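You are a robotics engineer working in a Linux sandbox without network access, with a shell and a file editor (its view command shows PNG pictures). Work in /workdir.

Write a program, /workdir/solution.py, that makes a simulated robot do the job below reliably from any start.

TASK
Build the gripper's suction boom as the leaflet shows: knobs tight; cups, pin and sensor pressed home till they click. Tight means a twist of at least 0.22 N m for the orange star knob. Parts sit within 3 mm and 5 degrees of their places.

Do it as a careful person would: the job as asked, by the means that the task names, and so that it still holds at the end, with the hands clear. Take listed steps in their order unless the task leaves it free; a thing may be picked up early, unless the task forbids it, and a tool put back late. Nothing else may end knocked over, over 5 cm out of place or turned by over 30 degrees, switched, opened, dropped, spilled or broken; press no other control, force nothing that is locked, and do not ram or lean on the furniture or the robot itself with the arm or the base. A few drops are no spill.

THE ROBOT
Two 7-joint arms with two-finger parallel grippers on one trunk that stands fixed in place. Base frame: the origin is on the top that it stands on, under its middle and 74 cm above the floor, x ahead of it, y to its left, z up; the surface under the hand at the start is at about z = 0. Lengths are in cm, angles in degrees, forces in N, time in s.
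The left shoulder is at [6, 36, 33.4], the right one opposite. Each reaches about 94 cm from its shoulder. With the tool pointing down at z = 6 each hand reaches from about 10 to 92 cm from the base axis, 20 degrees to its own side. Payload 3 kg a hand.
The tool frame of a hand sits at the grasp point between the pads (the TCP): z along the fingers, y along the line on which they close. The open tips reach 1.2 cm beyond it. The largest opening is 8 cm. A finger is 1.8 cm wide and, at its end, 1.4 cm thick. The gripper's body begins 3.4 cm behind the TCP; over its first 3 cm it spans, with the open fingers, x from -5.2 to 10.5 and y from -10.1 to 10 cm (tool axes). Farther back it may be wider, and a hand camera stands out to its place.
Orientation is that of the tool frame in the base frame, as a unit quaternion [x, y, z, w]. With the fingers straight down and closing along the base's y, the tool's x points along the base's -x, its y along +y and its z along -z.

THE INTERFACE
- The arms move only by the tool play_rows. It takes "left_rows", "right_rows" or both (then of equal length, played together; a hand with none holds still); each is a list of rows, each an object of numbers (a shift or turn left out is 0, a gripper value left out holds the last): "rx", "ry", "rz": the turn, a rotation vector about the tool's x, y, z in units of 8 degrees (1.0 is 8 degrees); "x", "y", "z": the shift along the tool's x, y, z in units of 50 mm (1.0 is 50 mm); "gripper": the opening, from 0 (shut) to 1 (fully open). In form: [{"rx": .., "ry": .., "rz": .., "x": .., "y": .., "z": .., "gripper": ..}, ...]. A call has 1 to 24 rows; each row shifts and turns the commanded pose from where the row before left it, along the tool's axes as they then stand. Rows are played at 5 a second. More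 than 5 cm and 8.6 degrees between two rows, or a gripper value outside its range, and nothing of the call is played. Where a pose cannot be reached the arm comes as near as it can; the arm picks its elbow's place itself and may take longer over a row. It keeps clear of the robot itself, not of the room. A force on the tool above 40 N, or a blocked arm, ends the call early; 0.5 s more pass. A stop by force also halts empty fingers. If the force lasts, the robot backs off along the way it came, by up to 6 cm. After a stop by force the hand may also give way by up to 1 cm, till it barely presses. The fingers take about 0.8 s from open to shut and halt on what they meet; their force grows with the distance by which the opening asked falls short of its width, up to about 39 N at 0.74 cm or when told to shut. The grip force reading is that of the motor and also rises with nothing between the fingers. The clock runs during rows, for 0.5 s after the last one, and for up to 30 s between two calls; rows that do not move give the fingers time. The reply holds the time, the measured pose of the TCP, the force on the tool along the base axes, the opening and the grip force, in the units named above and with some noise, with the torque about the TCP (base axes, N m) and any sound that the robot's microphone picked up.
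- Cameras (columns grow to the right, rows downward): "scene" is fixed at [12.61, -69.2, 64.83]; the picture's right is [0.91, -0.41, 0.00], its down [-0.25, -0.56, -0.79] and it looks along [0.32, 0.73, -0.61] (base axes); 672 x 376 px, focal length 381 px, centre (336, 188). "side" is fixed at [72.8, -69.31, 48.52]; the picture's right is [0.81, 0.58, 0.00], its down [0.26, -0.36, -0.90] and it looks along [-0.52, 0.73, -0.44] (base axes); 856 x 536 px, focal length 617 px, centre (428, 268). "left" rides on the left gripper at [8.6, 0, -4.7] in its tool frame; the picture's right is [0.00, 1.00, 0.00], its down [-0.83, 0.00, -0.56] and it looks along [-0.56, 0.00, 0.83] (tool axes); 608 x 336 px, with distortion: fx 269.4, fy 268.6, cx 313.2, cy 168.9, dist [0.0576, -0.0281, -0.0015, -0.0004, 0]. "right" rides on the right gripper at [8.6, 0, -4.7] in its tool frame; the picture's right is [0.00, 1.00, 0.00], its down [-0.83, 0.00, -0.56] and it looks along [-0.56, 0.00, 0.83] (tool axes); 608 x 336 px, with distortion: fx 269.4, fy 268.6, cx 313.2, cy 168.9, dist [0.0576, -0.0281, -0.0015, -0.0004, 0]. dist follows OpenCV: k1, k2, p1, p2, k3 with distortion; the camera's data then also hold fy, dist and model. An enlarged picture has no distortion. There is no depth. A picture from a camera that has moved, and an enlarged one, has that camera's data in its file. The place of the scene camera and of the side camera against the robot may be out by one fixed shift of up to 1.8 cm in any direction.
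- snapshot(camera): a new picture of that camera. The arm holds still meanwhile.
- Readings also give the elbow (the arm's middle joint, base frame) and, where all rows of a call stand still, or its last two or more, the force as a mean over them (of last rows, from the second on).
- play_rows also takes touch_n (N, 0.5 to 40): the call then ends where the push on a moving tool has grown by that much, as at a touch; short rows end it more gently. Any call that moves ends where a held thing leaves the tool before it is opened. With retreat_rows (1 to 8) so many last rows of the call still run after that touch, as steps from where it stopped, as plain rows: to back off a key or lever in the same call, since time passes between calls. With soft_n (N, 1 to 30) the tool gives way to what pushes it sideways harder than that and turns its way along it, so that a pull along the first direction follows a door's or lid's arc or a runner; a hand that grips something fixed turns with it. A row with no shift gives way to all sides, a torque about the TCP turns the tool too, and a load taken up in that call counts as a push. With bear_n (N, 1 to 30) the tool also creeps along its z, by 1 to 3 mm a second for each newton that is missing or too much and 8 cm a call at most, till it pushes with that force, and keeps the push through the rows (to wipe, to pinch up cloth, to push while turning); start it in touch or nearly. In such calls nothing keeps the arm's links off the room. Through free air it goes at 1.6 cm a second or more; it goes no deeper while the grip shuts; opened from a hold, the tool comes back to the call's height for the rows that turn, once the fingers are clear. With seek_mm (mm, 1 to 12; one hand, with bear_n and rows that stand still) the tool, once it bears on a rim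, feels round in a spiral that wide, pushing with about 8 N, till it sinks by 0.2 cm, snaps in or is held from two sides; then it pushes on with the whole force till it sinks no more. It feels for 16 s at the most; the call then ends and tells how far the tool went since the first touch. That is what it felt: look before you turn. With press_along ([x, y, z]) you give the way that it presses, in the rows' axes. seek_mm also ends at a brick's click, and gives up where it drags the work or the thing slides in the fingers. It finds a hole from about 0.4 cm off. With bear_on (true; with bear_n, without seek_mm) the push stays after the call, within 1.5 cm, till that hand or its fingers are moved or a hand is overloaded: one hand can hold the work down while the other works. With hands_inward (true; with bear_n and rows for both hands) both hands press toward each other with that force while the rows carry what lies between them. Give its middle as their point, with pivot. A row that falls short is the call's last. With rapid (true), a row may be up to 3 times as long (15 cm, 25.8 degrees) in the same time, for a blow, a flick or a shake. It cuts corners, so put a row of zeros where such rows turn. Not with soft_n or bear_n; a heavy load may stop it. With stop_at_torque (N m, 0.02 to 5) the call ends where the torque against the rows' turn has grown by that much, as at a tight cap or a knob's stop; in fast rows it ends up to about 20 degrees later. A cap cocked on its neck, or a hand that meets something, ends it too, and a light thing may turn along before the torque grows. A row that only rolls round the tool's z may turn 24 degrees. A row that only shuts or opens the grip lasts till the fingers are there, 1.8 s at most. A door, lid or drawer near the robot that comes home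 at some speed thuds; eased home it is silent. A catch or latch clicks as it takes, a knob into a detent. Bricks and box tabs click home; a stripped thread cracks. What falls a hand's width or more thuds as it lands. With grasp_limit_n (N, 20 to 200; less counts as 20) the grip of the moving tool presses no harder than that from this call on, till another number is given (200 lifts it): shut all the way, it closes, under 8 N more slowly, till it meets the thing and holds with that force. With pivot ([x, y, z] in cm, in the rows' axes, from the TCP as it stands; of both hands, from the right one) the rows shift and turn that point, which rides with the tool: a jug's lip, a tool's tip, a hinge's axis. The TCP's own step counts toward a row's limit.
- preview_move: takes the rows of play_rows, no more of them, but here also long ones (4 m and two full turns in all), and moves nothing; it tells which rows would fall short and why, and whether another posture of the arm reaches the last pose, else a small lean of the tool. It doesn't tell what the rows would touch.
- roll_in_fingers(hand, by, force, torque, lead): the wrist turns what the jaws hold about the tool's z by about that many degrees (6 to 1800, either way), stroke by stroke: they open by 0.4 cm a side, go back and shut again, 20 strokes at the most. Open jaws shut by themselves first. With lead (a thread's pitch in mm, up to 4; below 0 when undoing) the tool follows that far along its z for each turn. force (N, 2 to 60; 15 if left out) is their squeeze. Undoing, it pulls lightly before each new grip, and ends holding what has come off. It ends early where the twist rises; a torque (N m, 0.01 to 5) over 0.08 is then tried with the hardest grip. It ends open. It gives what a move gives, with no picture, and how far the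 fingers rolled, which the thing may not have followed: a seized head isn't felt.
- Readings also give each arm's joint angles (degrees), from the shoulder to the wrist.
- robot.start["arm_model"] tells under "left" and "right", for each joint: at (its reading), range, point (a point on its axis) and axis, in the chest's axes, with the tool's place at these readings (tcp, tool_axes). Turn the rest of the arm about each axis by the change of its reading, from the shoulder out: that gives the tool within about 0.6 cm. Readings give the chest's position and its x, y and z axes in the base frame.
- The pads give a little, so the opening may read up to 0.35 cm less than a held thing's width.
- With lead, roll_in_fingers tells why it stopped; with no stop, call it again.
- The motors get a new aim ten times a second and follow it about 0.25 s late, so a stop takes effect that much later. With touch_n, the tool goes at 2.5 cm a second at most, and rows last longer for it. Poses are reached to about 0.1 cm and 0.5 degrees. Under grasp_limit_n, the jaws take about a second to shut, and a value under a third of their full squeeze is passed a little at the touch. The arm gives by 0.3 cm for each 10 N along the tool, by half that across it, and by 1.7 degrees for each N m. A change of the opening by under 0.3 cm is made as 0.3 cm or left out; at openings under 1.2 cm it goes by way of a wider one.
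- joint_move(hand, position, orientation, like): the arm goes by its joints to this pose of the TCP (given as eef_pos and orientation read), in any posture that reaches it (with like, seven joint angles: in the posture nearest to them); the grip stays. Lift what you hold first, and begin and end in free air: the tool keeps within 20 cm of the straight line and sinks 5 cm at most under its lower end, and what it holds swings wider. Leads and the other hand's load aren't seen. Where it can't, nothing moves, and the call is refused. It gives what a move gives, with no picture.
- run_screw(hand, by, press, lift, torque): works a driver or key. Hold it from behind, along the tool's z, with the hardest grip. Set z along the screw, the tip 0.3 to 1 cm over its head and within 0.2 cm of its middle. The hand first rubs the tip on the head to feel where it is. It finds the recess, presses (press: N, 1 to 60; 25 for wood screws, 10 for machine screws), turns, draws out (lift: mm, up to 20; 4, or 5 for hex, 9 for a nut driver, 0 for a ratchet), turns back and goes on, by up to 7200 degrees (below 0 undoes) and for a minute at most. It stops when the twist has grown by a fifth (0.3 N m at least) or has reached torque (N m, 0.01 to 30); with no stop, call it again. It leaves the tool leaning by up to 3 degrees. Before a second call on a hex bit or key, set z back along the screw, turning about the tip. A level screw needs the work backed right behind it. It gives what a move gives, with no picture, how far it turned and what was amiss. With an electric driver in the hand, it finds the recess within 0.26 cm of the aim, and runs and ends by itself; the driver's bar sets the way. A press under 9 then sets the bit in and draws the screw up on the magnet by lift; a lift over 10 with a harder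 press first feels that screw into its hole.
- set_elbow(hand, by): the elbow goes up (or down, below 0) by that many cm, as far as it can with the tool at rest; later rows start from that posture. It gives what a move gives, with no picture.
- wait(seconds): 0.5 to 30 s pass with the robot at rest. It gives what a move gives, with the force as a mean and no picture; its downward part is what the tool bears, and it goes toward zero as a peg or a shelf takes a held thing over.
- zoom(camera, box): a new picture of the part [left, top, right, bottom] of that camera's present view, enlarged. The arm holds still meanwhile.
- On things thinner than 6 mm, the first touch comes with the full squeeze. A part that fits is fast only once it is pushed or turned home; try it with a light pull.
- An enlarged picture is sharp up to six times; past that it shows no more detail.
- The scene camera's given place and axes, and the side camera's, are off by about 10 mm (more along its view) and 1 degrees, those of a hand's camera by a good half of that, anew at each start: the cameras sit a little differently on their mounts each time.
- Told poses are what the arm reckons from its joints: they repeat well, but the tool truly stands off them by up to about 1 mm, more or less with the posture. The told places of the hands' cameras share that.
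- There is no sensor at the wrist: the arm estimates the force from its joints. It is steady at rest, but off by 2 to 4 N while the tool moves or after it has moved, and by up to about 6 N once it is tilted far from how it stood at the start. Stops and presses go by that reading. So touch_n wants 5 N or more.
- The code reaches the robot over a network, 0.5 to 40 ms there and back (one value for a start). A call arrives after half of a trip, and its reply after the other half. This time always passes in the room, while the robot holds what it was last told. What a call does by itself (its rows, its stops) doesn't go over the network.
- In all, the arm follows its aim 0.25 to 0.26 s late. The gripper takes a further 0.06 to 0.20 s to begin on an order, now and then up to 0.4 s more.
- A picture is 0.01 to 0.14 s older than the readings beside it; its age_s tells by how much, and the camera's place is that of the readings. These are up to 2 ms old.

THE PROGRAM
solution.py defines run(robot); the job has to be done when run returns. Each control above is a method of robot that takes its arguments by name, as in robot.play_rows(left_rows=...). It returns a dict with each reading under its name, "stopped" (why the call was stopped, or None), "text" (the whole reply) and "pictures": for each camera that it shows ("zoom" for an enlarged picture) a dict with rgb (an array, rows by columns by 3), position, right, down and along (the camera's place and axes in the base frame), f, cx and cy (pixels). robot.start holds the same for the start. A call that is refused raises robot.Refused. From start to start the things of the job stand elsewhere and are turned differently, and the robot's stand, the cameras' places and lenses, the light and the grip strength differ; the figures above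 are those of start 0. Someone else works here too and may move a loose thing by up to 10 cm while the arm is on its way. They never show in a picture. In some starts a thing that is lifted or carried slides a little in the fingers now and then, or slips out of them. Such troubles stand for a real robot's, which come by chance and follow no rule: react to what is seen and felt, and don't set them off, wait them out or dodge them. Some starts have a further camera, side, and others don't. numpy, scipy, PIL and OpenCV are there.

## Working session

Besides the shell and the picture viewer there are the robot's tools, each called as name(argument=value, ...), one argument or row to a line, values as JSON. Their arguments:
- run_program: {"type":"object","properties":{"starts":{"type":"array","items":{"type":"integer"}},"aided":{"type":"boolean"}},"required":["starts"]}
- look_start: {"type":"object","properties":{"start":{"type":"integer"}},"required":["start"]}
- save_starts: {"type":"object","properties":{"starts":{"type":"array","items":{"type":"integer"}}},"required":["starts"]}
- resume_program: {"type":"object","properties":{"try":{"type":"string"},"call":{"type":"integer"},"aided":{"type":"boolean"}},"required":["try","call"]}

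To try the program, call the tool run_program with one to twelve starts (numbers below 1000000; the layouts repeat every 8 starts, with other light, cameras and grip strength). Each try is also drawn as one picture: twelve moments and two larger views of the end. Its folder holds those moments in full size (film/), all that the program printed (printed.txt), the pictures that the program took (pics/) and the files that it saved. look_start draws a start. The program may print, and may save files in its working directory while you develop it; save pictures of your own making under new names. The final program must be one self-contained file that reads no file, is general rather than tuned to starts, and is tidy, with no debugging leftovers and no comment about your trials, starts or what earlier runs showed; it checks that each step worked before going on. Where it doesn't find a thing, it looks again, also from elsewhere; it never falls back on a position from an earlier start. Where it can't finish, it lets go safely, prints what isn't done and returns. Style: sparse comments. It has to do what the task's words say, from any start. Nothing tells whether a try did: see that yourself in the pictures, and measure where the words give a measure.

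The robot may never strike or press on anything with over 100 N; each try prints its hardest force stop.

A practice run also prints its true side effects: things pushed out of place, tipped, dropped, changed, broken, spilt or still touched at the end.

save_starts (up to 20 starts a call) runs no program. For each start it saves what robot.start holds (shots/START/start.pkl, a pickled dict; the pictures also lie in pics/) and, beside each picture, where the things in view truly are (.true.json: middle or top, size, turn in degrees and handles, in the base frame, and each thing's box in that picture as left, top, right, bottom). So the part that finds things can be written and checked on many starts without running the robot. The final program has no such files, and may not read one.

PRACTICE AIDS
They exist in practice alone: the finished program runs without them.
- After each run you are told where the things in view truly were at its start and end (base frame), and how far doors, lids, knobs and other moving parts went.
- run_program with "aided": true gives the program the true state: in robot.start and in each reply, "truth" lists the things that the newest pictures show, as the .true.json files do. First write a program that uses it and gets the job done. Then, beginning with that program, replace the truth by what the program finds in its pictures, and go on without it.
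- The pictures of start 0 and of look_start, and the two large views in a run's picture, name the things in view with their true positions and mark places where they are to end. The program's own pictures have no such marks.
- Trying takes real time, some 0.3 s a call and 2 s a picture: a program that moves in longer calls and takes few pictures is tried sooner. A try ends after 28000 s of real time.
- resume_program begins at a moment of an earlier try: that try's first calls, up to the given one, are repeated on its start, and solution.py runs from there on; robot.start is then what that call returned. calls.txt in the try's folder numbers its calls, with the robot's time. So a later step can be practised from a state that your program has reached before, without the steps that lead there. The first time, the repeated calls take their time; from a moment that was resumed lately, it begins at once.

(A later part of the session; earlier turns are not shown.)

```bash
cd /workdir && cat dev/p6_job.py
```

```text
# ---------------------------------------------------------------- the job

# Height above its seat at which a part is clear of what takes it, and at which it is due to stop.
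ENTRY = {'arm': (2.0, 0.0), 'block': (2.0, 0.0), 'knob': (0.8, 0.65), 'spring': (4.3, 0.0), 'cup': (0.9, 0.1),
         'sensor': (1.1, 0.1), 'pin': (1.1, 0.1)}
# A knob goes down by FEED for each degree, and has about THREAD degrees to go.
FEED, THREAD, FIRST_TURN = 0.125 / 360, 1900, 24
SURVEY = ((28, 42, -34), (42, 42, -25), (44, 8, -20), (28, 8, -34))
# Views of the boom for the calibration: distance, turn of the hand against its heading, and its tilt.
SIGHTS = ((30, 0, -34), (18, 0, -34), (22, 0, -5), (20, -60, -20), (26, -110, -34), (18, -150, -15), (20, 70, -25))
# The leaflet's steps: a part, its stud counted from the orange end, and its place on the boom or on that stud's saddle.
Step = namedtuple('Step', 'kind stud place')
STEPS = [*(Step('arm', n, (0, STUDS[n - 1], 5.2, 180 * (n == 3))) for n in (1, 3, 4)), Step('block', 2, (0, STUDS[1], 5.2)),
         *(Step('knob', n, (0, 0, 3)) for n in (1, 2, 3, 4)), *(Step('spring', n, (5, 0, 3)) for n in (1, 3, 4)),
         *(Step('cup', n, (5, 0, 6.4)) for n in (1, 3, 4)), Step('sensor', 2, (5, 0, 1.9)), Step('pin', 2, (-5, 0, 1.9))]
SADDLES = {step.stud: step for step in STEPS[:4]}


class Job:
    def __init__(self, robot):
        self.hands = [Hand(robot, 'left'), Hand(robot, 'right')]
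        self.world, self.refused = World(self.hands), robot.Refused
        self.busy = list(self.hands)
        self.steps, self.mounted, self.measured = list(STEPS), {}, None
        self.failed, self.doubts, self.long_shots, self.blanks, self.remarks = [], [], [], [], []
        self.tidied, self.unfound = Counter(), 0

    # moving about

    def travel(self, hand, goal, opening=None):
        self.clear_for(hand)
        self.move(hand, goal, opening)

    def move(self, hand, goal, opening=None):
        around = self.world.around()
        for _ in range(4):
            if hand.bumped:
                hand.feel(way_out(hand, around), 0.5, 15)
            if not hand.elbow_clear(hand.joints, [hand.aim], 10)[0]:
                hand.swing_elbow([])
            if poses := route(hand, goal, around, max(opening or 0, hand.opening)):
                with suppress(OutOfReach):
                    return hand.journey(poses, opening)
                hand.swing_elbow([])
            elif posture := easier_posture(hand, around):
                log('LOOSEN', hand.joints, posture[0])
                with suppress(self.refused):
                    hand.take_posture(*posture)
            else:
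                break
        raise Trouble(f'no free way for the {hand.side} hand')

    def clear_for(self, hand):
        for other in self.busy:
            if other is not hand:
                self.park(other)
        self.busy = [hand]

    def park(self, hand):
        self.move(hand, hand.from_polar(30, 0, 62))

    def look_at(self, hands, point, fault, spans=(21, 27, 34)):
        """Aims one of the hands' cameras at the point and gives that hand; fault(hand, pose, sight line) rates a view."""
        options = []
        for hand, span, tilt, yaw in product(hands, spans, (-48, -34, -20, -5, 10, 22), range(0, 360, 15)):
            pose = hand.viewing(point, span, yaw, tilt)
            cost = hand.strain(pose) + (span - spans[0]) / 6 + 0.7 * (hand not in self.busy)
            if cost < math.inf:
                line = frame(yaw=yaw, pitch=-tilt - CAMERA_TILT)[:3, 2]
                options.append((cost + fault(hand, pose, tuple(line)), hand, pose))
        tries, around = Counter(), self.world.around()
        for _, hand, pose in sorted(options, key=lambda option: option[0]):
            if tries[hand] < 8 and hand.room(around, [pose], hand.opening) > 1.2:
                tries[hand] += 1
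                with suppress(Trouble):
                    self.travel(hand, pose)
                    return hand
        raise Trouble('no hand finds a place to look from')

    def look_down(self, hand, point, near=None, hidden=lambda line: 0):
        """Brings the camera over the point, with the hand turned much as in the pose near."""
        roll = hand.polar(hand.aim if near is None else near)[3]
        self.look_at([hand], point, lambda _, pose, line: (
            angle(line, UP) / 10 + abs(hand.polar(pose)[3] - roll) / 100 + 8 * hidden(line)))

    def hiding(self, thing):
        """A function that tells what share of the thing is hidden along a sight line."""
        points, others = thing.points(1.0)[::3], self.world.things(thing)
        rays = np.arange(0.5, 14, 0.5)[:, None]
        return lru_cache(None)(lambda line: (distance(others, points[:, None] + rays * line, 0.0).min(1) < -0.1).mean())

    # finding things

    def overview(self, shift=0.0):
        pictures = []
        for hand in self.hands:
            for x, y, tilt in SURVEY:
                view = hand.viewing((x + shift, (y + 2 * shift) * hand.outward, 0), 44, 5 * shift, tilt)
                self.travel(hand, hand.eased(view), FULL_OPENING)
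                pictures.append(hand.picture())
        return pictures

    def calibrate(self, hand, pictures):
        boom = self.world.boom
        pictures = [picture for picture in pictures if picture.hand is hand]
        middle = carried(boom.pose, (0, 0, 7))
        heading = hand.polar(frame(*middle) @ DOWN)[1]
        for span, turn, tilt in SIGHTS:
            try:
                self.travel(hand, hand.eased(hand.viewing(middle, span, heading + turn * hand.outward, tilt)))
            except Trouble:
                continue
            pictures.append(hand.picture([Thing('boom', boom.pose, (box(-2, 2, -9, 9, 7, 7),))]))
        matched = calibrate(hand, pictures, boom)
        log('CAL', hand.side, matched, (inverse(hand.told_mount) @ hand.mount)[:3, 3], turn_between(hand.told_mount, hand.mount), xyy(boom.pose))
        if matched < 25:
            raise Trouble(f'the {hand.side} camera could not be calibrated')

    def survey(self):
        world, pictures = self.world, []
        for shift in (0, -4, 4):
            pictures += self.overview(shift)
            if not world.boom:
                world.find_boom(pictures)
            if world.boom and not world.leaflet:
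                world.find_leaflet(pictures)
            if world.leaflet:
                break
        else:
            raise Trouble('the boom or the leaflet was not found')
        for hand in reversed(self.hands):
            self.calibrate(hand, pictures)
        world.find_rack(pictures)
        world.find_standing(pictures)
        cups = [cup.at(cup.pose) for cup in world.loose if cup.kind == 'cup']
        world.fixed += [Thing('strip', shifted(cup.pose, z=-0.8)) for cup in cups]
        world.homes += cups

    def glance(self, hand, point):
        self.look_at([hand], point, lambda _, pose, line: angle(line, UP) / 10, (34, 28, 42))
        return [hand.picture()]

    def side_views(self):
        """Pictures that show what is under the boom and under the parts on it."""
        boom, pictures = self.world.boom.pose, []
        for side, v in product((-1, 1), (-15, 0, 15)):
            wanted = boom[:3, :3] @ (0.83 * side, 0, 0.56)
            with suppress(Trouble):
                hand = self.look_at(self.hands, carried(boom, (side, v, 1)), lambda _, pose, line: angle(line, wanted) / 4)
                pictures.append(hand.picture())
        return pictures

    def doubt(self, thing):
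        """Takes the thing off the lists until it has been identified anew."""
        for things in (self.world.loose, self.world.fitted):
            if thing in things:
                things.remove(thing)
        self.doubts.append(thing)

    def identify(self, lead):
        """Looks at the lead from two directions, and enters the part if it is there."""
        world, hidden, pictures = self.world, self.hiding(lead), []

        def fault(_hand, _pose, line):
            alike = sum(max(0, 30 - angle(line, -picture.camera[:3, 2])) for picture in pictures)
            return 8 * hidden(line) + angle(line, UP) / 25 + alike / 7

        world.phantoms.append(lead)
        with suppress(Trouble):
            for _ in range(2):
                pictures.append(self.look_at(self.hands, lead.middle(), fault).picture([lead], 2.5))
        world.phantoms.remove(lead)
        if not pictures:
            return
        part, result = world.recognise(lead, pictures)
        check_truth(part, pictures[-1])
        if convincing(part.kind, result) and result.length > 8 and world.has_room(part):
            colour, blanks = COLOURS[part.kind], neighbours(part, self.blanks, 4)
            plain = upright(part) or colour not in DULL or stands_out(part, colour, pictures, world.things())
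            if plain and blanks < 2:
                self.enter(part)
            else:
                log('LONG SHOT', plain, blanks)
                self.long_shots.append((blanks - result.edge, part))

    def enter(self, part):
        if part.kind not in self.world.missing() or not self.world.is_new(part):
            return
        step = self.step_at(part)
        slipped_on = step and part.kind in ('arm', 'block', 'spring') and gap(part.pose, self.seat(step)) < 0.4
        if step in self.mounted or slipped_on:
            self.mounted[step] = part
        (self.world.fitted if step in self.mounted else self.world.loose).append(part)
        log('ENTER', part.kind, part.middle(), step, step in self.mounted)

    def stuck(self):
        """Whether no part for the next step is known."""
        return any(all(thing.kind != step.kind for thing in self.world.loose) for step in self.open_steps()[:1])

    def lacking(self):
        return len(self.world.missing()) > self.unfound or self.stuck()

    def search(self):
        """Looks for the parts that are not accounted for: where they were last, then farther afield."""
        world, hand = self.world, self.busy[-1]
        last = (self.doubts[0].middle() if self.doubts else hand.aim[:3, 3]) * (1, 1, 0)
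        with suppress(Trouble):
            self.move(hand, shifted(hand.aim, z=max(0, 24 - hand.aim[2, 3])))
        world.phantoms = [Thing(step.kind, self.seat(step)) for step in self.open_steps()
                          if step.kind in world.missing() and self.host(step)]
        try:
            while self.doubts:
                self.identify(self.doubts.pop())
            for look in (lambda: self.glance(hand, last), self.overview, self.side_views,
                         lambda: self.overview(-4), lambda: self.overview(4)):
                if self.lacking():
                    with suppress(Trouble):
                        self.follow_up(look())
        finally:
            world.phantoms = []
        for _, part in sorted(self.long_shots, key=lambda shot: shot[0]):
            if self.stuck() and part.kind == self.open_steps()[0].kind:
                self.enter(part)
        self.long_shots = []
        self.unfound = len(world.missing())

    def follow_up(self, pictures):
        world = self.world
        for picture in pictures:
            world.forget_gone(picture)
        if not world.rack:
            world.find_rack(pictures)
        for kind in dict.fromkeys(world.missing()):
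            for lead in world.leads(kind, pictures)[:3 + world.missing().count(kind) + 3 * (kind in RODS)]:
                if kind in world.missing() and world.is_new(lead):
                    self.identify(lead)

    def examine(self, hand, thing, near=None):
        """Measures the thing's pose from above."""
        world = self.world
        if upright(thing):
            self.look_down(hand, carried(thing.pose, (thing.pieces[0].u, 0, thing.pieces[0].z1)), near)
        else:
            self.look_down(hand, thing.middle(), near, self.hiding(thing))
        if thing in world.loose and world.forget_gone(hand.picture()):
            raise Trouble('something has been moved')
        picture = hand.picture([thing])
        guesses = variants(thing) if thing in world.loose else [[thing.at(thing.pose)]]
        (found,), result = best_fit(guesses, [picture], world.things(thing), on_table(0.4, yaw_spread(thing, 6)))
        log('EXAMINE', thing.kind, xyy(thing.pose), '->', xyy(found.pose), np.round(result[1:], 2))
        check_truth(found, picture)
        astray = thing in world.loose and shifted_match(found, result, [picture], world.things(thing))[0] is not found
        if astray or not convincing(thing.kind, result, 0.75):
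            self.doubt(thing)
            raise Trouble(f'the {thing.kind} is not where it was')
        thing.pose = found.pose
        return picture

    def host(self, step):
        """What the step's part goes onto, if that is in its place."""
        if step in SADDLES.values():
            return self.world.boom
        saddle = self.mounted.get(SADDLES[step.stud])
        return saddle if saddle in self.world.fitted else None

    def seat(self, step):
        return (self.host(step).pose if self.host(step) else self.seat(SADDLES[step.stud])) @ frame(*step.place)

    def step_at(self, part):
        """The open step at whose seat the part stands, if there is one."""
        for step in self.open_steps():
            if step.kind == part.kind and self.host(step) and part.pose[2, 2] > 0.99:
                x, y, z = carried(inverse(self.seat(step)), part.pose[:3, 3])
                turned = step in SADDLES.values() and angle(part.pose[:3, 0], self.seat(step)[:3, 0]) > 8
                if math.hypot(x, y) < 0.6 and abs(z) < 1.5 and not turned:
                    return step
        return None

    def measure(self, hand, step):
        """Measures the step's seat with the hand that is to work there."""
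        host = self.host(step)
        if self.measured == (hand, step):
            return
        if host is self.world.boom:
            self.look_down(hand, carried(self.seat(step), (0, 0, 1.8)))
            v = step.place[1]
            picture = hand.picture([Thing('boom', host.pose, (box(-2, 2, v - 6, v + 6, 7, 7),))])
            result = fit([host], [picture], self.world.things(host), on_table(0.1, 0))
            log('BOOM', xyy(host.pose), result.motion[:3, 3], np.round(result[1:], 2))
            if result.edge > 0.2:
                move([host], result.motion)
        else:
            self.examine(hand, host)
        self.measured = (hand, step)

    # choosing what to do

    def first_reachable(self, offers):
        """The first of the plans that the arm can follow and that is unlike those that failed, or None."""
        def fresh(plan):
            pose = pick_pose(plan.part.pose, plan.grasp)
            return not any(hand is plan.hand and gap(pose, other) < 1 and np.linalg.norm(turn_between(pose, other)) < 20
                           for hand, other in self.failed)

        for plan in islice(filter(fresh, offers), 60):
            hand, grasp = plan.hand, plan.grasp
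< truncated lines 308-443 >
...t_down(self, plan, way=UP):
        hand, part, made_up = plan.hand, plan.part, bool(plan.grasp.hold)
        self.travel(hand, self.tool_for(hand, shifted(plan.seat, *way * 3), 0))
        if not made_up:
            self.check_hold(plan)
        if self.lower(hand, shifted(plan.seat, *way * 0.8), 0, 0.5, 10) < 0.3:
            self.lower(hand, plan.seat, -0.1 if made_up else 0.05, 0.06)
        if made_up:
            self.doubts.append(nearest_rest(part.at(plan.seat))[2])
        else:
            self.world.loose.append(part)
        self.let_go(plan, -hand.aim[:3, 2] if made_up else way)

    def insert(self, plan, fasten=None):
        """Brings the part down onto its seat, feeling round for the way in; fasten(plan, height) tells whether it took."""
        hand, part, seat = plan.hand, plan.part, plan.seat
        clear, stop = ENTRY[part.kind]
        self.travel(hand, self.tool_for(hand, seat, HOVER[part.kind]))
        for attempt in range(16):
            if attempt % 4 == 0:
                hand.go([self.tool_for(hand, seat, HOVER[part.kind])], step=1.0, rest=2)
                self.check_hold(plan)
            aim = shifted(seat, *carried(frame(yaw=137.5 * attempt), (0.07 * math.sqrt(attempt), 0, 0)))
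            height = self.lower(hand, aim, clear + 0.6, 0.5, 10)
            hand.sounds.clear()
            if height < clear + 0.9:
                height = self.lower(hand, aim, stop - 0.7, 0.1)
            log('HEIGHT', part.kind, attempt, round(height, 2))
            if stop - 0.4 < height < clear + 0.3 and (fasten(plan, height) if fasten else height < stop + 0.4):
                return
            hand.go([shifted(hand.aim, z=max(0.5, clear + 0.6 - height))], step=0.3, rest=0)
        raise Trouble(f'the {part.kind} does not go onto its seat')

    @staticmethod
    def press_home(plan, height):
        """Pushes harder and harder until the part clicks, but only lightly while it may stand on a rim."""
        hand = plan.hand
        start = hand.aim
        for depth in np.arange(0.3, 3.2, 0.3):
            if 'snap' in hand.sounds or not hand.play(between(hand.aim, shifted(start, z=-depth), 0.1), rest=0):
                break
            sunk = start[2, 3] - hand.pose[2, 3]
            if depth - sunk > (0.8 if height - sunk > 0.45 else 2.0) or height - sunk < -0.8:
                break
        hand.play(between(hand.aim, shifted(hand.pose, z=-0.1), 0.3))
        return hand.sounds[-1:] == ['snap']

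    @staticmethod
    def start_thread(plan, _):
        """Gives the knob a first turn and tries it with a light pull."""
        hand = plan.hand
        axis = frame(*plan.part.pose[:3, 3])
        hand.play([axis @ frame(yaw=-FIRST_TURN * k / 4) @ inverse(axis) @ hand.aim for k in range(1, 5)])
        start, before = hand.aim, hand.pose[2, 3]
        hand.play(between(start, shifted(start, z=0.48), 0.12), rest=2)
        risen = hand.pose[2, 3] - before
        log('PULL', round(risen, 2))
        hand.play(between(hand.aim, start, 0.25))
        return risen < 0.17

    def screw_down(self, plan):
        """Turns the knob stroke by stroke until it twists the jaws apart, and tells whether it did."""
        hand, grasp = plan.hand, plan.grasp
        axis = frame(*(plan.part.pose + hand.pose - hand.aim)[:2, 3], plan.seat[2, 3] + ENTRY['knob'][1])
        hold = pose_of((0, 0, 0), plan.seat[:3, :3]) @ held_at(grasp)
        hand.load = None

        def swing(start, end, lead):
            yaws = np.linspace(start, end, max(1, math.ceil(abs(end - start) / 8)) + 1)[1:]
            return [axis @ frame(z=-FEED * (turned + lead * (yaw - start)), yaw=-yaw) @ hold for yaw in yaws]

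        def turn_to(mark, lead):
            """Gives the angle that the hand got to."""
            if hand.play(swing(at, mark, lead), rest=1 - lead):
                return mark
            mishaps.append(mark)
            return mark + wrap(-heading_of(hand.pose @ inverse(hold)) - mark)

        turned, at, mishaps = 0, FIRST_TURN, []
        square = (FIRST_TURN + grasp.spin) % 60
        while turned < THREAD + 800 and len(mishaps) < 12:
            hand.grip(wide('knob', grasp))
            at = turn_to(square, 0)
            if at != square:
                continue
            hand.grip(0, grasp_limit_n=24)
            snug = hand.opening
            if snug < 2.6:
                raise Trouble('the knob has come off its stud')
            if snug > 3.1:
                mishaps.append(square)
                square = (square + (-1) ** len(mishaps) * np.interp(snug, [*KNOB_WIDTHS.values()], [*KNOB_WIDTHS])) % 60
                log('ASKANCE', snug, square)
                continue
            late = turned + grasp.stroke > THREAD - 400
            for mark in np.linspace(square, grasp.stroke, math.ceil((grasp.stroke - square) / 30) + 1 if late else 2)[1:]:
                reached = turn_to(mark, 1)
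                turned, at = turned + reached - at, reached
                if late and hand.opening > snug + 0.15:
                    log('TIGHT', turned, hand.opening - snug)
                    return True
                if at != mark:
                    break
            log('STROKE', turned, snug, hand.opening)
            square = at % 60
        return False

    def confirm(self, plan):
        """Looks whether the part has stayed on its seat."""
        part = plan.part
        picture = plan.hand.picture([part])
        guesses = variants(part)[:2 if part.kind == 'knob' else 1]
        spread = (0.15, 0.15, 0.15, 0, 0, 10 * (part.kind == 'knob'))
        _, result = best_fit(guesses, [picture], self.world.things(part), spread)
        log('CONFIRM', part.kind, _[0].middle() - part.middle(), np.round(result[1:], 2))
        check_truth(part, picture)
        if not convincing(part.kind, result, 0.75):
            self.examine(plan.hand, part)

    def mount(self, plan, step):
        kind = plan.part.kind
        self.insert(plan, {'knob': self.start_thread, **dict.fromkeys(('cup', *RODS), self.press_home)}.get(kind))
        try:
            if kind == 'knob' and not self.screw_down(plan):
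                self.remarks.append(f'the knob on stud {step.stud} was not felt to come tight')
            self.mounted[step] = plan.part
            self.world.fitted.append(plan.part)
        finally:
            self.let_go(plan)
        self.confirm(plan)

    def relocate(self, plan, planner):
        plan = self.approach(plan, lambda: planner().indirect([plan.hand]))
        if plan.grasp.use == 'drag':
            self.drag(plan)
        else:
            self.take(plan)
            self.set_down(plan)

    def brooms(self, part):
        """Sweeps with the fingers and with the pin or else the sensor, each with the plans for taking that."""
        world = self.world
        yield zip(Broom(self.hands, world, part).sweeps(), repeat(None))
        rods = [thing for thing in world.loose + world.fitted if thing.kind in RODS and upright(thing) and thing is not part]
        for tool, tilt in product(sorted(rods, key=lambda thing: thing.kind)[:1], (0, -24, 24, 35, -45)):
            choice = [grasp._replace(z=HANDLES[tool.kind][-1][2]) for grasp in grasps(tool.kind) if grasp.tilt == tilt]

            def taking(hand, tool=tool, choice=choice):
                return (plan._replace(seat=tool.pose) for plan in plans([hand], tool, world.around(tool), anywhere, choice))

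            if hands := [hand for hand in self.hands if next(taking(hand), None)]:
                yield zip(Broom(hands, world, part, tool, choice[0]).sweeps(), repeat(taking))

    def sweep(self, part):
        """Pushes a part that no grip gets at into the open."""
        for sweep, taking in islice(heapq.merge(*self.brooms(part), key=lambda pair: bool(pair[1]) - pair[0].gain), 40):
            hand, (outer, start, end) = sweep.hand, sweep.poses
            self.clear_for(hand)
            if hand.reaches([*hand.arc(hand.aim, outer), start, end]):
                if not taking or (plan := self.first_reachable(taking(hand))):
                    break
        else:
            self.doubt(part)
            self.blanks.append(part)
            raise Stuck(f'no hand can get at the {part.kind}')
        log('SWEEP', part.kind, hand.side, taking and plan.grasp.tilt, round(sweep.gain, 1), part.middle(), '->', part.at(sweep.outcome).middle(), 'lean', round(lean(start)), start[:3, 3], end[:3, 3])
        if taking:
            if plan.part in self.world.fitted:
                self.mounted = {step: thing for step, thing in self.mounted.items() if thing is not plan.part}
                self.world.fitted.remove(plan.part)
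                self.world.loose.append(plan.part)
            self.take(self.approach(plan, lambda: taking(hand)))
        self.travel(hand, outer, None if taking else SHUT)
        self.doubt(part)
        if not hand.feel(start, 0.5, 8):
            if not hand.feel(end, 0.4, 8):
                part.pose = sweep.outcome
            hand.go([start], step=1.0)
        hand.go([outer], step=1.0)

    def put_back(self, hand):
        part, origin = hand.load, hand.origin
        step = self.step_at(part.at(origin.seat))
        if step and part.kind in RODS:
            self.mount(origin, step)
        elif upright(part.at(origin.seat)) and origin.seat[2, 3] > 0.3:
            self.insert(origin)
            self.world.loose.append(part)
            self.let_go(origin)
        else:
            self.set_down(origin, origin.way)
            if part in self.world.loose:
                self.doubt(part)

    def lay_aside(self, hand):
        part = hand.load
        for _, place in Planner(self.hands, self.world, part, None).places:
            with suppress(Trouble):
                if hand.holds():
                    self.set_down(hand.origin._replace(seat=shifted(grounded(part.at(hand.origin.seat)).pose, *place)))
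        if part in self.world.loose:
            self.doubt(part)

    def unload(self):
        """Puts what a hand still holds back where it was taken from, or else on a free place."""
        for hand, way in product(self.hands, (self.put_back, self.lay_aside)):
            if hand.load:
                hand.play([hand.aim], rest=2)
                if hand.holds():
                    with suppress(Trouble):
                        way(hand)
                if not hand.holds():
                    hand.load = None
        if any(hand.load for hand in self.hands):
            raise Stuck('a part could not be put down')

    # the whole job

    def open_steps(self):
        return [step for step in self.steps if self.mounted.get(step) not in self.world.fitted]

    def tidy(self):
        """Stands up a fallen part, or moves one that is in the way or would be shut in; tells whether there was one."""
        world = self.world
        coming = [Thing(step.kind, self.seat(step)) for step in self.open_steps() if step.kind in SYMMETRY]
        for part in sorted((thing for thing in world.loose if self.tidied[thing] < 2), key=self.tidied.__getitem__):
            self.tidied[part] += 1
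            saddle = part.kind in ('arm', 'block')
            seat = next((self.seat(step) for step in self.open_steps() if step.kind == part.kind and saddle),
                        shifted(self.seat(SADDLES[3]), z=6))

            def planner():
                later = [thing for thing in world.things(part) if thing in world.fitted or thing.kind not in ('arm', 'block')]
                return Planner(self.hands, world, part, seat, None if saddle else Obstacles([*later, *coming, world.fence]))

            fallen = not upright(part) and part.kind not in RODS
            on_boom = part.points()[:, 2].min() > 3 and not self.step_at(part)
            at_risk = part.kind in ('knob', 'spring') and any(thing.kind != 'knob' for thing in coming)
            if fallen or on_boom or at_risk and cheapest(planner().direct(self.hands)) > 4:
                plan = self.first_reachable(planner().indirect(self.hands))
                if plan:
                    self.relocate(plan, planner)
                else:
                    self.sweep(part)
                return True
            self.tidied[part] = 2
        return False

    def work_on(self, step, detours):
        """Mounts a part for the step, or else gets one into a better place; tells which it did."""
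        parts = [thing for thing in self.world.loose if thing.kind == step.kind]
        parts = [part for part in parts if self.step_at(part) == step] or parts
        plan = self.first_reachable(self.offers(parts, self.seat(step), detours))
        if not plan:
            self.sweep(parts[0])
            return False

        def planner():
            return Planner(self.hands, self.world, plan.part, self.seat(step))

        if plan.final:
            self.measure(plan.hand, step)
            plan = self.approach(plan, lambda: planner().direct([plan.hand]))
            self.take(plan)
            self.mount(plan, step)
        else:
            self.relocate(plan, planner)
        return plan.final

    def build(self):
        self.survey()
        effort, detours = Counter(), Counter()
        while self.open_steps():
            step = self.open_steps()[0]
            effort[step] += 1
            if effort[step] > 45:
                raise Trouble(f'the {step.kind} could not be brought to stud {step.stud}')
            try:
                self.unload()
                if self.doubts or self.lacking():
                    self.search()
                    effort[step] += 15 * self.stuck()
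                elif not self.tidy():
                    detours[step] += not self.work_on(step, detours[step])
                    self.failed.clear()
            except (Trouble, self.refused) as trouble:
                log('TROUBLE', trouble)
                self.measured = None
                if isinstance(trouble, Stuck):
                    effort[step] += 5
                    if step.kind in RODS:
                        self.steps[-2:] = reversed(self.steps[-2:])

    def finish(self):
        """Lets go of what is still held and takes the hands clear."""
        with suppress(Exception):
            self.unload()
        for hand in self.hands:
            with suppress(Exception):
                if hand.load:
                    hand.feel(shifted(hand.aim, z=-hand.aim[2, 3]), 0.4)
                    self.let_go(hand.origin)
            try:
                self.park(hand)
            except Exception:
                hand.feel(shifted(hand.aim, z=max(0, 25 - hand.aim[2, 3])), 0.5, 10)


def run(robot):
    job = Job(robot)
    try:
        job.build()
    except Exception as trouble:
        log(traceback.format_exc())
        print(f'Stopped: {trouble}')
    job.finish()
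    undone = [f'the {step.kind} at stud {step.stud} is not mounted' for step in job.open_steps()] + job.remarks
    print('Not done: ' + '; '.join(undone) if undone else 'The boom is built.')
```

```bash
cd /workdir && sed -n 306,446p dev/p6_job.py
```

```text
        for plan in islice(filter(fresh, offers), 60):
            hand, grasp = plan.hand, plan.grasp
            self.clear_for(hand)
            pose = pick_pose(plan.part.pose, grasp)
            above = shifted(pose, *plan.way * APPROACH)
            if grasp.use == 'drag':
                way = [*between(plan.part.pose, plan.seat, 3), shifted(plan.seat, z=APPROACH)]
                rest = [place @ held_at(grasp) for place in way]
            else:
                down = place_poses(plan.part.kind, grasp, plan.seat, plan.final)
                rest = [above, *hand.arc(above, down[0])[::-2][::-1], *down[2:]]
            if hand.reaches([*hand.arc(hand.aim, above)[::-2][::-1], pose, *rest]):
                return plan
        self.failed.clear()
        return None

    def offers(self, parts, seat, detours):
        """Plans for any of the parts, the cheapest first; each detour that was made makes another one dearer."""
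        planners = [Planner(self.hands, self.world, part, seat) for part in parts]

        def merged(method):
            return heapq.merge(*(islice(method(planner, self.hands), 40) for planner in planners), key=lambda plan: plan.cost)

        direct = list(merged(Planner.direct))
        easy = [plan for plan in direct if plan.cost < 4.5 + 2 * detours][:20]
        yield from easy
        yield from heapq.merge(direct[len(easy):], merged(Planner.indirect),
                               key=lambda plan: plan.cost + 3 * detours * (plan.grasp.use == 'drag'))

    # handling parts

    def approach(self, plan, replan):
        """Measures the part, plans anew, and brings the open hand close to it."""
        hand, part, world = plan.hand, plan.part, self.world
        above = self.examine(hand, part, pick_pose(part.pose, plan.grasp))
        plan = self.first_reachable(replan())
        if not plan:
            raise Trouble(f'the {hand.side} hand cannot get at the {part.kind}')
        log('PLAN', part.kind, hand.side, 'mount' if plan.final else 'stage', round(plan.cost, 2), np.array(plan.grasp[:8]), plan.grasp.use, np.array(plan.grasp.hold or plan.grasp.roll), 'lean %.0f %.0f' % (lean(pick_pose(part.pose, plan.grasp)), lean(plan.seat @ held_at(plan.grasp))), plan.way, xyy(plan.seat))
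        self.failed.append((hand, pick_pose(part.pose, plan.grasp)))
        self.travel(hand, shifted(pick_pose(part.pose, plan.grasp), *plan.way * APPROACH), wide(part.kind, plan.grasp, True))
        close = hand.picture([part])
        last = fit([part], [close], world.things(part), on_table(0.15, yaw_spread(part, 2)))
        log('LAST', last.motion[:2, 3] + (last.motion[:2, :2] - np.eye(2)) @ part.pose[:2, 3], np.round(last[1:], 2))
        check_truth(part.at(last.motion @ part.pose), close)
        if last.length > 3 and faint(last.edge, last.colour):
            self.doubt(part)
            raise Trouble(f'the {part.kind} has been moved')
        move([part], fit([part], [above, close], world.things(part), on_table(0.1, yaw_spread(part, 1))).motion)
        hand.go([shifted(pick_pose(part.pose, plan.grasp), *plan.way * APPROACH)], rest=0)
        return plan

    def drag(self, plan):
        hand, part, tips = plan.hand, plan.part, held_at(plan.grasp)
        if not hand.feel(shifted(part.pose @ tips, z=0.25), 0.4, 8):
            hand.play([hand.aim] * 10, rest=0, bear_n=9, bear_on=True)
            hand.aim = part.pose @ tips
            hand.play(between(hand.aim, plan.seat @ tips, 0.15), bear_n=9, bear_on=True)
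            hand.aim = hand.pose
            part.pose = shifted(part.pose, *(hand.aim - part.pose @ tips)[:2, 3])
        hand.go([shifted(hand.aim, z=APPROACH)], step=1.0)
        self.examine(hand, part)

    def take(self, plan):
        hand, part, grasp = plan.hand, plan.part, plan.grasp
        start = hand.aim
        blocked = hand.feel(pick_pose(part.pose, grasp), 0.5, 8)
        if not blocked:
            hand.play([hand.aim], rest=1)
            hand.grip(0, grasp_limit_n=200)
        amiss = not -SQUASH.get(part.kind, 0) - 0.4 < hand.opening - grasp.width < 0.4
        if blocked or hand.opening < 0.6 or amiss and (plan.final or not grasp.hold):
            self.doubt(part)
            self.blanks += [part] * (hand.opening < 0.6)
            hand.grip(wide(part.kind, grasp, True))
            hand.go([start], step=1.0)
            raise Trouble(f'the {part.kind} was not gripped')
        self.world.loose.remove(part)
        part.pose = swung(part.pose, grasp)
        hand.load, hand.held_width, hand.origin = part, hand.opening, plan._replace(seat=part.pose)
        if plan.way[2] < 0.5:
            hand.origin = plan._replace(seat=shifted(part.pose, *plan.way[:2] * APPROACH), way=UP)
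        self.note_hold(plan)
        hand.go([shifted(hand.aim, *plan.way * 1.5)], step=0.3, rest=0)
        hand.go([shifted(hand.aim, *plan.way * (APPROACH - 1.5))], step=1.5)

    def note_hold(self, plan):
        """Measures the gripped part before it is lifted, and notes how it looks in the fingers."""
        hand, part = plan.hand, plan.part
        picture = hand.picture([part], 1.5)
        spread = (0.3 if plan.grasp.skew else 0.05, 0.08, 0, 0, 0, yaw_spread(part, 1.5) * (part.kind not in RODS))
        result = fit([part], [picture], self.world.things(), spread, levelled(picture.tool))
        check_truth(part, picture)
        log('NOTE', part.kind, carried(result.motion, part.middle()) - part.middle(), np.round(result[1:], 2))
        if result.edge > 0.15:
            move([part], result.motion)
        check_truth(part, picture)
        part.pieces = SHAPES[part.kind]
        hand.look = marked(part, picture)
        part.pose = hand.aim @ inverse(picture.tool) @ part.pose

    def check_hold(self, plan):
        """Looks whether the part has slid in the fingers, and how far."""
        hand, part = plan.hand, plan.part
        if not hand.holds():
            raise Trouble(f'the {part.kind} has slipped out of the fingers')
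        hold = inverse(hand.aim) @ part.pose
        picture = hand.picture([part.at(hand.pose @ hold)], 1.5)
        seen = hand.look.at(picture.tool @ hold)
        pivot = levelled(picture.tool)
        spreads = [(0.2 * k, 0.03, 0.25 * k, 0.3 * k, 3 * k, 2 * k * (part.kind == 'arm')) for k in (0.15, 1, 2, 4)]
        still, *slides = (fit([seen], [picture], [], spread, pivot, 14) for spread in spreads)
        slid = max(slides, key=lambda slide: slide.edge)
        log('HOLD', part.kind, np.round(still[1:], 2), (inverse(pivot) @ slid.motion @ pivot)[:3, 3], turn_between(np.eye(4), inverse(pivot) @ slid.motion @ pivot), np.round(slid[1:], 2))
        check_truth(seen, picture)
        if slid.edge > max(0.25, 1.25 * still.edge):
            log('SLID')
            check_truth(seen.at(slid.motion @ seen.pose), picture)
            part.pose = hand.aim @ inverse(picture.tool) @ slid.motion @ seen.pose

    def tool_for(self, hand, seat, height):
        """The tool pose that puts the load that high over the seat."""
        return shifted(seat, z=height) @ inverse(hand.load.pose) @ hand.aim

    def lower(self, hand, seat, height, step, force=6.0):
        """Lowers the load until it meets something, and gives its height over the seat."""
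        hand.feel(self.tool_for(hand, seat, height), step, force)
        if not hand.holds():
            raise Trouble(f'the {hand.load.kind} has slipped out of the fingers')
        return (hand.pose @ inverse(hand.aim) @ hand.load.pose)[2, 3] - seat[2, 3]

    def let_go(self, plan, way=UP):
        hand, part = plan.hand, plan.part
        hand.grip(wide(part.kind, plan.grasp))
        hand.load, part.pose = None, plan.seat
        hand.go([shifted(hand.aim, *way * 5)], step=1.2)

    def set_down(self, plan, way=UP):
        hand, part, made_up = plan.hand, plan.part, bool(plan.grasp.hold)
        self.travel(hand, self.tool_for(hand, shifted(plan.seat, *way * 3), 0))
        if not made_up:
```

```bash
cd /workdir && cat dev/p3_motion.py
```

```text
# ---------------------------------------------------------------- one arm

FULL_OPENING, SHUT = 8.0, 0.3
CAMERA_TILT = 34.0
WRIST, WRIST_OFFSET, UPPER_ARM, FOREARM = 20.7, 8.8, 32.7, 39.3
SHOULDER_BULGE = (0, -4, 0)


def axes_of(data):
    u, _, v = np.linalg.svd(np.c_[data['right'], data['down'], data['along']])
    return u @ v


def between(a, b, step, swing=8.0):
    """Poses on the straight way from a to b, without a."""
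    turn = turn_between(a, b)
    count = max(1, math.ceil(gap(a, b) / step - 1e-6), math.ceil(np.linalg.norm(turn) / swing - 1e-6))
    return [pose_of(a[:3, 3] + share * (b[:3, 3] - a[:3, 3]), (a @ twist(np.r_[0, 0, 0, share * turn]))[:3, :3])
            for share in np.arange(1, count + 1) / count]


def through(poses, step, swing=8.0):
    return [pose for a, b in zip(poses, poses[1:]) for pose in between(a, b, step, swing)]


class Hand:
    def __init__(self, robot, side):
        self.robot, self.side = robot, side
        self.outward = 1 if side == 'left' else -1
        self.reply = robot.start
        self.model = {name: np.array(robot.start['arm_model'][side][name], float)
                      for name in ('at', 'range', 'point', 'axis', 'tcp', 'tool_axes')}
        self.chest = frame(*robot.start['chest position'])
        shoulders = {name: carried(self.chest, robot.start['arm_model'][name]['point'][0]) for name in ('left', 'right')}
        self.shoulder = shoulders.pop(side).tolist()
        self.neighbour = (shoulders.popitem()[1] + SHOULDER_BULGE).tolist()
        self.lens = robot.start['pictures'][side]
        self.told_mount = inverse(self.pose) @ pose_of(self.lens['position'], axes_of(self.lens))
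        self.mount = self.told_mount
        self.commanded = self.pose
        self.load = self.origin = self.look = self.held_width = None
        self.sounds, self.bumped, self.elbow_limit = [], False, math.inf

    def reading(self, name):
        return self.reply[f'{self.side}_{name}']

    @property
    def pose(self):
        return pose_of(self.reading('eef_pos'), Rotation.from_quat(self.reading('orientation')).as_matrix())

    @property
    def opening(self):
        return self.reading('opening')

    @property
    def joints(self):
        return np.array(self.reading('joint angles'), float)

    @property
    def aim(self):
        """The commanded pose; the load moves with it."""
        return self.commanded

    @aim.setter
    def aim(self, pose):
        if self.load:
            self.load.pose = pose @ inverse(self.commanded) @ self.load.pose
        self.commanded = pose

    def rows(self, poses):
        """Rows to the poses, in the steps of 0.01 cm and 0.01 degrees that the robot takes, and the pose where they end."""
        rows, end = [], self.aim
        for pose in poses:
            step = np.r_[carried(inverse(end), pose[:3, 3]), turn_between(end, pose)].round(2)
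            rows.append(dict(zip(('x', 'y', 'z', 'rx', 'ry', 'rz'), (step / (5, 5, 5, 8, 8, 8)).tolist())))
            end = end @ twist(step)
        return rows, end

    def play(self, poses, opening=None, rest=1, **options):
        """Plays the poses as rows and tells whether they ran to their end."""
        if self.outward > 0 and gap(self.aim, poses[-1]) > 2 and self.elbow_clear(self.joints, poses, margin=0)[1] < len(poses):
            log('ELBOW GUARD')
            return False
        poses = [*poses, *[poses[-1]] * rest]
        for first in range(0, len(poses), 24):
            rows, end = self.rows(poses[first:first + 24])
            if opening is not None and first == 0:
                rows[0]['gripper'] = min(1.0, opening / FULL_OPENING)
            self.reply = self.robot.play_rows(**{self.side + '_rows': rows}, **options)
            self.sounds += self.reply.get('heard', '').replace(',', ' ').split()
            pose = self.pose
            if self.reply['stopped'] or 'out of reach' in self.reply['text']:
                self.aim = pose
                return False
            self.aim = end
        return True

    def go(self, poses, step=3.0, **options):
        """Moves through free air, by feel after a bump, and backs off where it cannot go on."""
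        way = [self.aim, *through([self.aim, *poses], step)]
        if self.play(way[1:], **options, **({'touch_n': 15} if self.bumped else {})):
            error = np.r_[carried(inverse(self.aim), self.pose[:3, 3]), turn_between(self.aim, self.pose)]
            self.aim, self.bumped = self.aim @ twist(0.3 * error), False
            return
        why = self.reply['stopped']
        if 'left the tool' not in (why or ''):
            reached = np.argmin([gap(pose, self.aim) + np.linalg.norm(turn_between(pose, self.aim)) / 3 for pose in way])
            self.play(through([self.aim, *way[max(0, reached - 8):max(1, reached)][::-1]], step))
            self.bumped = bool(why)
        raise Trouble(f'the {self.side} hand was stopped: {why}') if why else OutOfReach(f'the {self.side} hand fell short')

    def feel(self, pose, step, force=6.0):
        """Moves toward the pose and tells whether the hand met something."""
        return not self.play(between(self.aim, pose, step), rest=0, touch_n=force)

    def grip(self, opening, **options):
        self.play([self.aim], opening, rest=2, **options)

    def holds(self):
        return bool(self.load) and self.opening > max(SHUT, self.held_width - SQUASH.get(self.load.kind, 0) - 0.9)

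    def linkage(self, joints):
        """The tool's pose at these joint angles, a point on each joint's axis, and how each joint moves the tool."""
        model, pose, points, axes = self.model, self.chest, [], []
        turns = Rotation.from_rotvec(model['axis'] * (joints - model['at'])[:, None], degrees=True).as_matrix()
        for point, axis, turn in zip(model['point'], model['axis'], turns):
            points.append(carried(pose, point))
            axes.append(pose[:3, :3] @ axis)
            pose = pose @ pose_of(point - turn @ point, turn)
        tool = pose @ pose_of(model['tcp'], model['tool_axes'].T)
        return tool, np.array(points), np.c_[np.cross(axes, tool[:3, 3] - points) / 100, axes].T

    def posture(self, joints, pose):
        """The joint angles that the arm comes to on going to the pose, which it does by the least turns."""
        low, high = self.model['range'].T
        for _ in range(3):
            tool, _, effect = self.linkage(joints)
            error = np.r_[(pose - tool)[:3, 3] / 100, tool[:3, :3] @ np.radians(turn_between(tool, pose))]
            for _ in range(2):
                change = np.degrees(effect.T @ np.linalg.solve(effect @ effect.T + 1e-4 * np.eye(6), error))
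                effect = effect * np.where(change > 0, joints < high, joints > low)
            joints = np.clip(joints + change, low, high)
        return joints

    def elbow_clear(self, joints, poses, slack=13, margin=2):
        """For how many of the poses the elbow would stay within slack of the arm's upright plane, and off the fence."""
        limit = max(self.elbow_limit - margin, self.linkage(joints)[1][3, 1] + 0.1)
        strays = []
        for pose in poses:
            joints = self.posture(joints, pose)
            shoulder, elbow, wrist = self.linkage(joints)[1][[0, 3, 4]]
            if elbow[1] > limit:
                break
            across = np.cross(UP, wrist - shoulder)
            strays.append(max(abs((elbow - shoulder) @ across) / np.linalg.norm(across), abs(joints[2]) / 3.2) > slack)
        return [*strays, True].index(True), len(strays)

    def take_posture(self, joints, pose):
        self.reply = self.robot.joint_move(hand=self.side, position=pose[:3, 3].tolist(), like=joints.tolist(),
                                           orientation=Rotation.from_matrix(pose[:3, :3]).as_quat().tolist())
        if self.reply['stopped']:
            self.aim, self.bumped = self.pose, True
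            raise Trouble(f'the {self.side} arm was stopped')
        self.aim = pose

    def swing_elbow(self, poses):
        """Swings the elbow, with the tool at rest, to where it best stays clear on the way through the poses."""
        start = self.posture(self.joints, self.aim)
        limit, ways = max(self.elbow_limit - 2, self.reading('elbow')[1] + 0.5), [[start]]
        for sign in (-1, 1):
            way, direction = [start], sign * np.linalg.svd(self.linkage(start)[2])[2][-1]
            for _ in range(16):
                idle = np.linalg.svd(self.linkage(way[-1])[2])[2][-1]
                direction = idle * np.sign(idle @ direction)
                joints = self.posture(way[-1] + 12 * direction, self.aim)
                tool, points, _ = self.linkage(joints)
                if gap(tool, self.aim) > 0.05 or points[3, 1] > limit or abs(joints[2]) > max(50, abs(start[2])):
                    break
                way = [*way, joints]
                ways.append(way)
        way = max(ways, key=lambda way: sum(self.elbow_clear(way[-1], poses)) - abs(way[-1][2]) / 8 - len(way) / 4)
        with suppress(self.robot.Refused):
            for joints in way[1:]:
                self.take_posture(joints, self.aim)
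        log('SWING', len(way) - 1, start.round(), way[-1].round())

    def journey(self, poses, opening):
        """Moves through the poses, and swings the elbow back on the way where it would stray."""
        poses = through([self.aim, *poses], 3.0 if self.load else 4.0)
        while poses:
            if self.elbow_clear(self.joints, poses)[0] < len(poses):
                self.swing_elbow(poses)
            straight, safe = self.elbow_clear(self.joints, poses)
            count = straight or min(safe, 3)
            if not count:
                raise OutOfReach(f'the {self.side} elbow has no room')
            self.go(poses[:count], 4.5, opening=opening, rest=2)
            poses = poses[count:]

    def reaches(self, poses):
        picks = np.unique(np.linspace(0, len(poses) - 1, 24).round().astype(int))
        try:
            reply = self.robot.preview_move(**{self.side + '_rows': self.rows([poses[k] for k in picks])[0]})
        except self.robot.Refused:
            return False
        return 'fall short' not in reply['text']

    def bearing(self, pose):
        """The pose's heading from the shoulder, and the tool's roll against that heading."""
        (xx, yx, _, x), (xy, yy, _, y) = pose[:2].tolist()
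        heading = math.degrees(math.atan2(y - self.shoulder[1], x - self.shoulder[0]))
        middle = -45 * self.outward
        return heading, middle + wrap(math.degrees(math.atan2(-xy - yx, yy - xx)) - heading - middle)

    def polar(self, pose):
        """Radius, heading and height about the shoulder, and the tool's roll and lean against that heading."""
        heading, roll = self.bearing(pose)
        up = frame(yaw=-heading)[:3, :3] @ -pose[:3, 2]
        swing = np.array([-up[1], up[0]]) * math.degrees(math.acos(np.clip(up[2], -1, 1))) / (math.hypot(*up[:2]) + 1e-12)
        return np.array([math.dist(pose[:2, 3], self.shoulder[:2]), heading, pose[2, 3], roll, *swing])

    def from_polar(self, radius, heading, z, roll=0.0, swing_x=0.0, swing_y=0.0):
        return frame(*self.shoulder[:2], z, heading) @ twist([radius, 0, 0, swing_x, swing_y, 0]) @ frame(yaw=roll) @ DOWN

    def arc(self, a, b):
        """Poses from a to b that keep off the shoulder and inside the range of the last joint."""
        start, end = self.polar(a), self.polar(b)
        change = np.abs(end - start)
        count = math.ceil(max(gap(a, b) / 5, (change[1] + change[3] + change[4:].sum()) / 15, 1))
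        return [self.from_polar(*(start + (end - start) * k / count)) for k in range(1, count)] + [b]

    def wrist(self, pose):
        (dx, x), (dy, y), (dz, z) = pose[:3, 2:].tolist()
        heading = math.atan2(y - self.shoulder[1], x - self.shoulder[0])
        cos, sin = math.cos(heading), math.sin(heading)
        outward = dx * cos + dy * sin
        offset = WRIST_OFFSET / (math.hypot(dz, outward) + 1e-9)
        return x - WRIST * dx + offset * dz * cos, y - WRIST * dy + offset * dz * sin, z - WRIST * dz - offset * outward

    def forearm(self, wrist):
        """The frame at the wrist whose z points to the elbow, as that stands over the arm."""
        x, y, z = (a - b for a, b in zip(wrist, self.shoulder))
        span = math.hypot(x, y, z)
        bend = math.acos(min(1.0, (FOREARM ** 2 + span ** 2 - UPPER_ARM ** 2) / (2 * FOREARM * span)))
        return frame(*wrist, math.degrees(math.atan2(y, x)), math.degrees(bend - math.asin(z / span)) - 90)

    def room(self, around, poses, opening):
        """The least distance that the hand, its wrist and the forearm have to spare at these poses."""
        least = around.room(poses, opening)
        if least > 0:
            wrists = [self.wrist(pose) for pose in poses if lean(pose) > 20 or math.dist(pose[:3, 3], self.shoulder) > 58]
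            if wrists:
                least = min(least, around.spare(WRIST_HOUSING, [frame(*wrist) for wrist in wrists]) - 0.5)
            if far := [self.forearm(wrist) for wrist in wrists if wrist[0] > 45 and wrist[2] < 36]:
                least = min(least, around.spare(FOREARM_TUBE, far) - 0.5)
        return least

    def room_with_load(self, around, poses, opening):
        least, load = self.room(around, poses, opening), self.load
        return min(least, around.spare(load.pieces, np.array(poses) @ inverse(self.aim) @ load.pose)) if load else least

    def strain(self, pose):
        """How awkward the pose is for the arm; infinite where it is out of the question."""
        heading, roll = self.bearing(pose)
        wrist = self.wrist(pose)
        span = math.dist(wrist, self.shoulder)
        roll = abs(roll + 45 * self.outward)
        apart = math.dist(wrist, self.neighbour)
        if not 21.5 < span < 71 or roll > 160 or abs(heading) > 110 or apart < 18.5:
            return math.inf
        if self.outward > 0 and wrist[1] + FOREARM * self.forearm(wrist)[1, 2] > self.elbow_limit - 2:
            return math.inf
        return (max(0, 24 - span) * 0.5 + max(0, span - 58) * 0.15 + max(0, roll - 115) * 0.06 + roll * 0.002
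                + max(0, -heading * self.outward - 70) * 0.1 + max(0, 23 - apart) * 0.8 + max(0, 15 - wrist[2]) * 0.5)

    def eased(self, pose):
        """The pose, taken farther from the shoulder where it would fold the arm up."""
        place = self.polar(pose)
        while place[0] < 40 and self.strain(self.from_polar(*place)) > 1.2:
            place[0] += 2
        return self.from_polar(*place)

    def picture(self, things=None, border=1.0):
        """A picture of the things, enlarged, or of the whole view."""
        size = np.array(self.lens['rgb'].shape[1::-1], float)
        middle, half = size / 2, size / 2
        if things:
            local = carried(inverse(self.pose @ self.mount), np.vstack([thing.points(1.0) for thing in things]))
            depth = np.maximum(local[:, 2:], 3.0)
            pixels = local[:, :2] / depth * self.lens['f'] + (self.lens['cx'], self.lens['cy'])
            pad = border * self.lens['f'] / np.median(depth)
            low, high = np.clip([pixels.min(0) - pad, pixels.max(0) + pad], 0, size)
            half = size / 2 * np.clip(((high - low) / size).max(), 0.2, 1)
            middle = np.clip((low + high) / 2, half, size - half)
        reply = self.robot.zoom(camera=self.side, box=np.r_[middle - half, middle + half].round().astype(int).tolist())
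        data = reply['pictures']['zoom']
        tool = pose_of(self.reading('eef_pos'), axes_of(data) @ self.told_mount[:3, :3].T)
        return Picture(data, self, tool, self.opening)

    def viewing(self, point, span, yaw, tilt=-CAMERA_TILT):
        """The tool pose from which the camera looks at the point."""
        pose = frame(yaw=yaw, pitch=-tilt) @ DOWN
        return shifted(pose, *(np.asarray(point) - carried(pose @ self.mount, (0, 0, span))))
```

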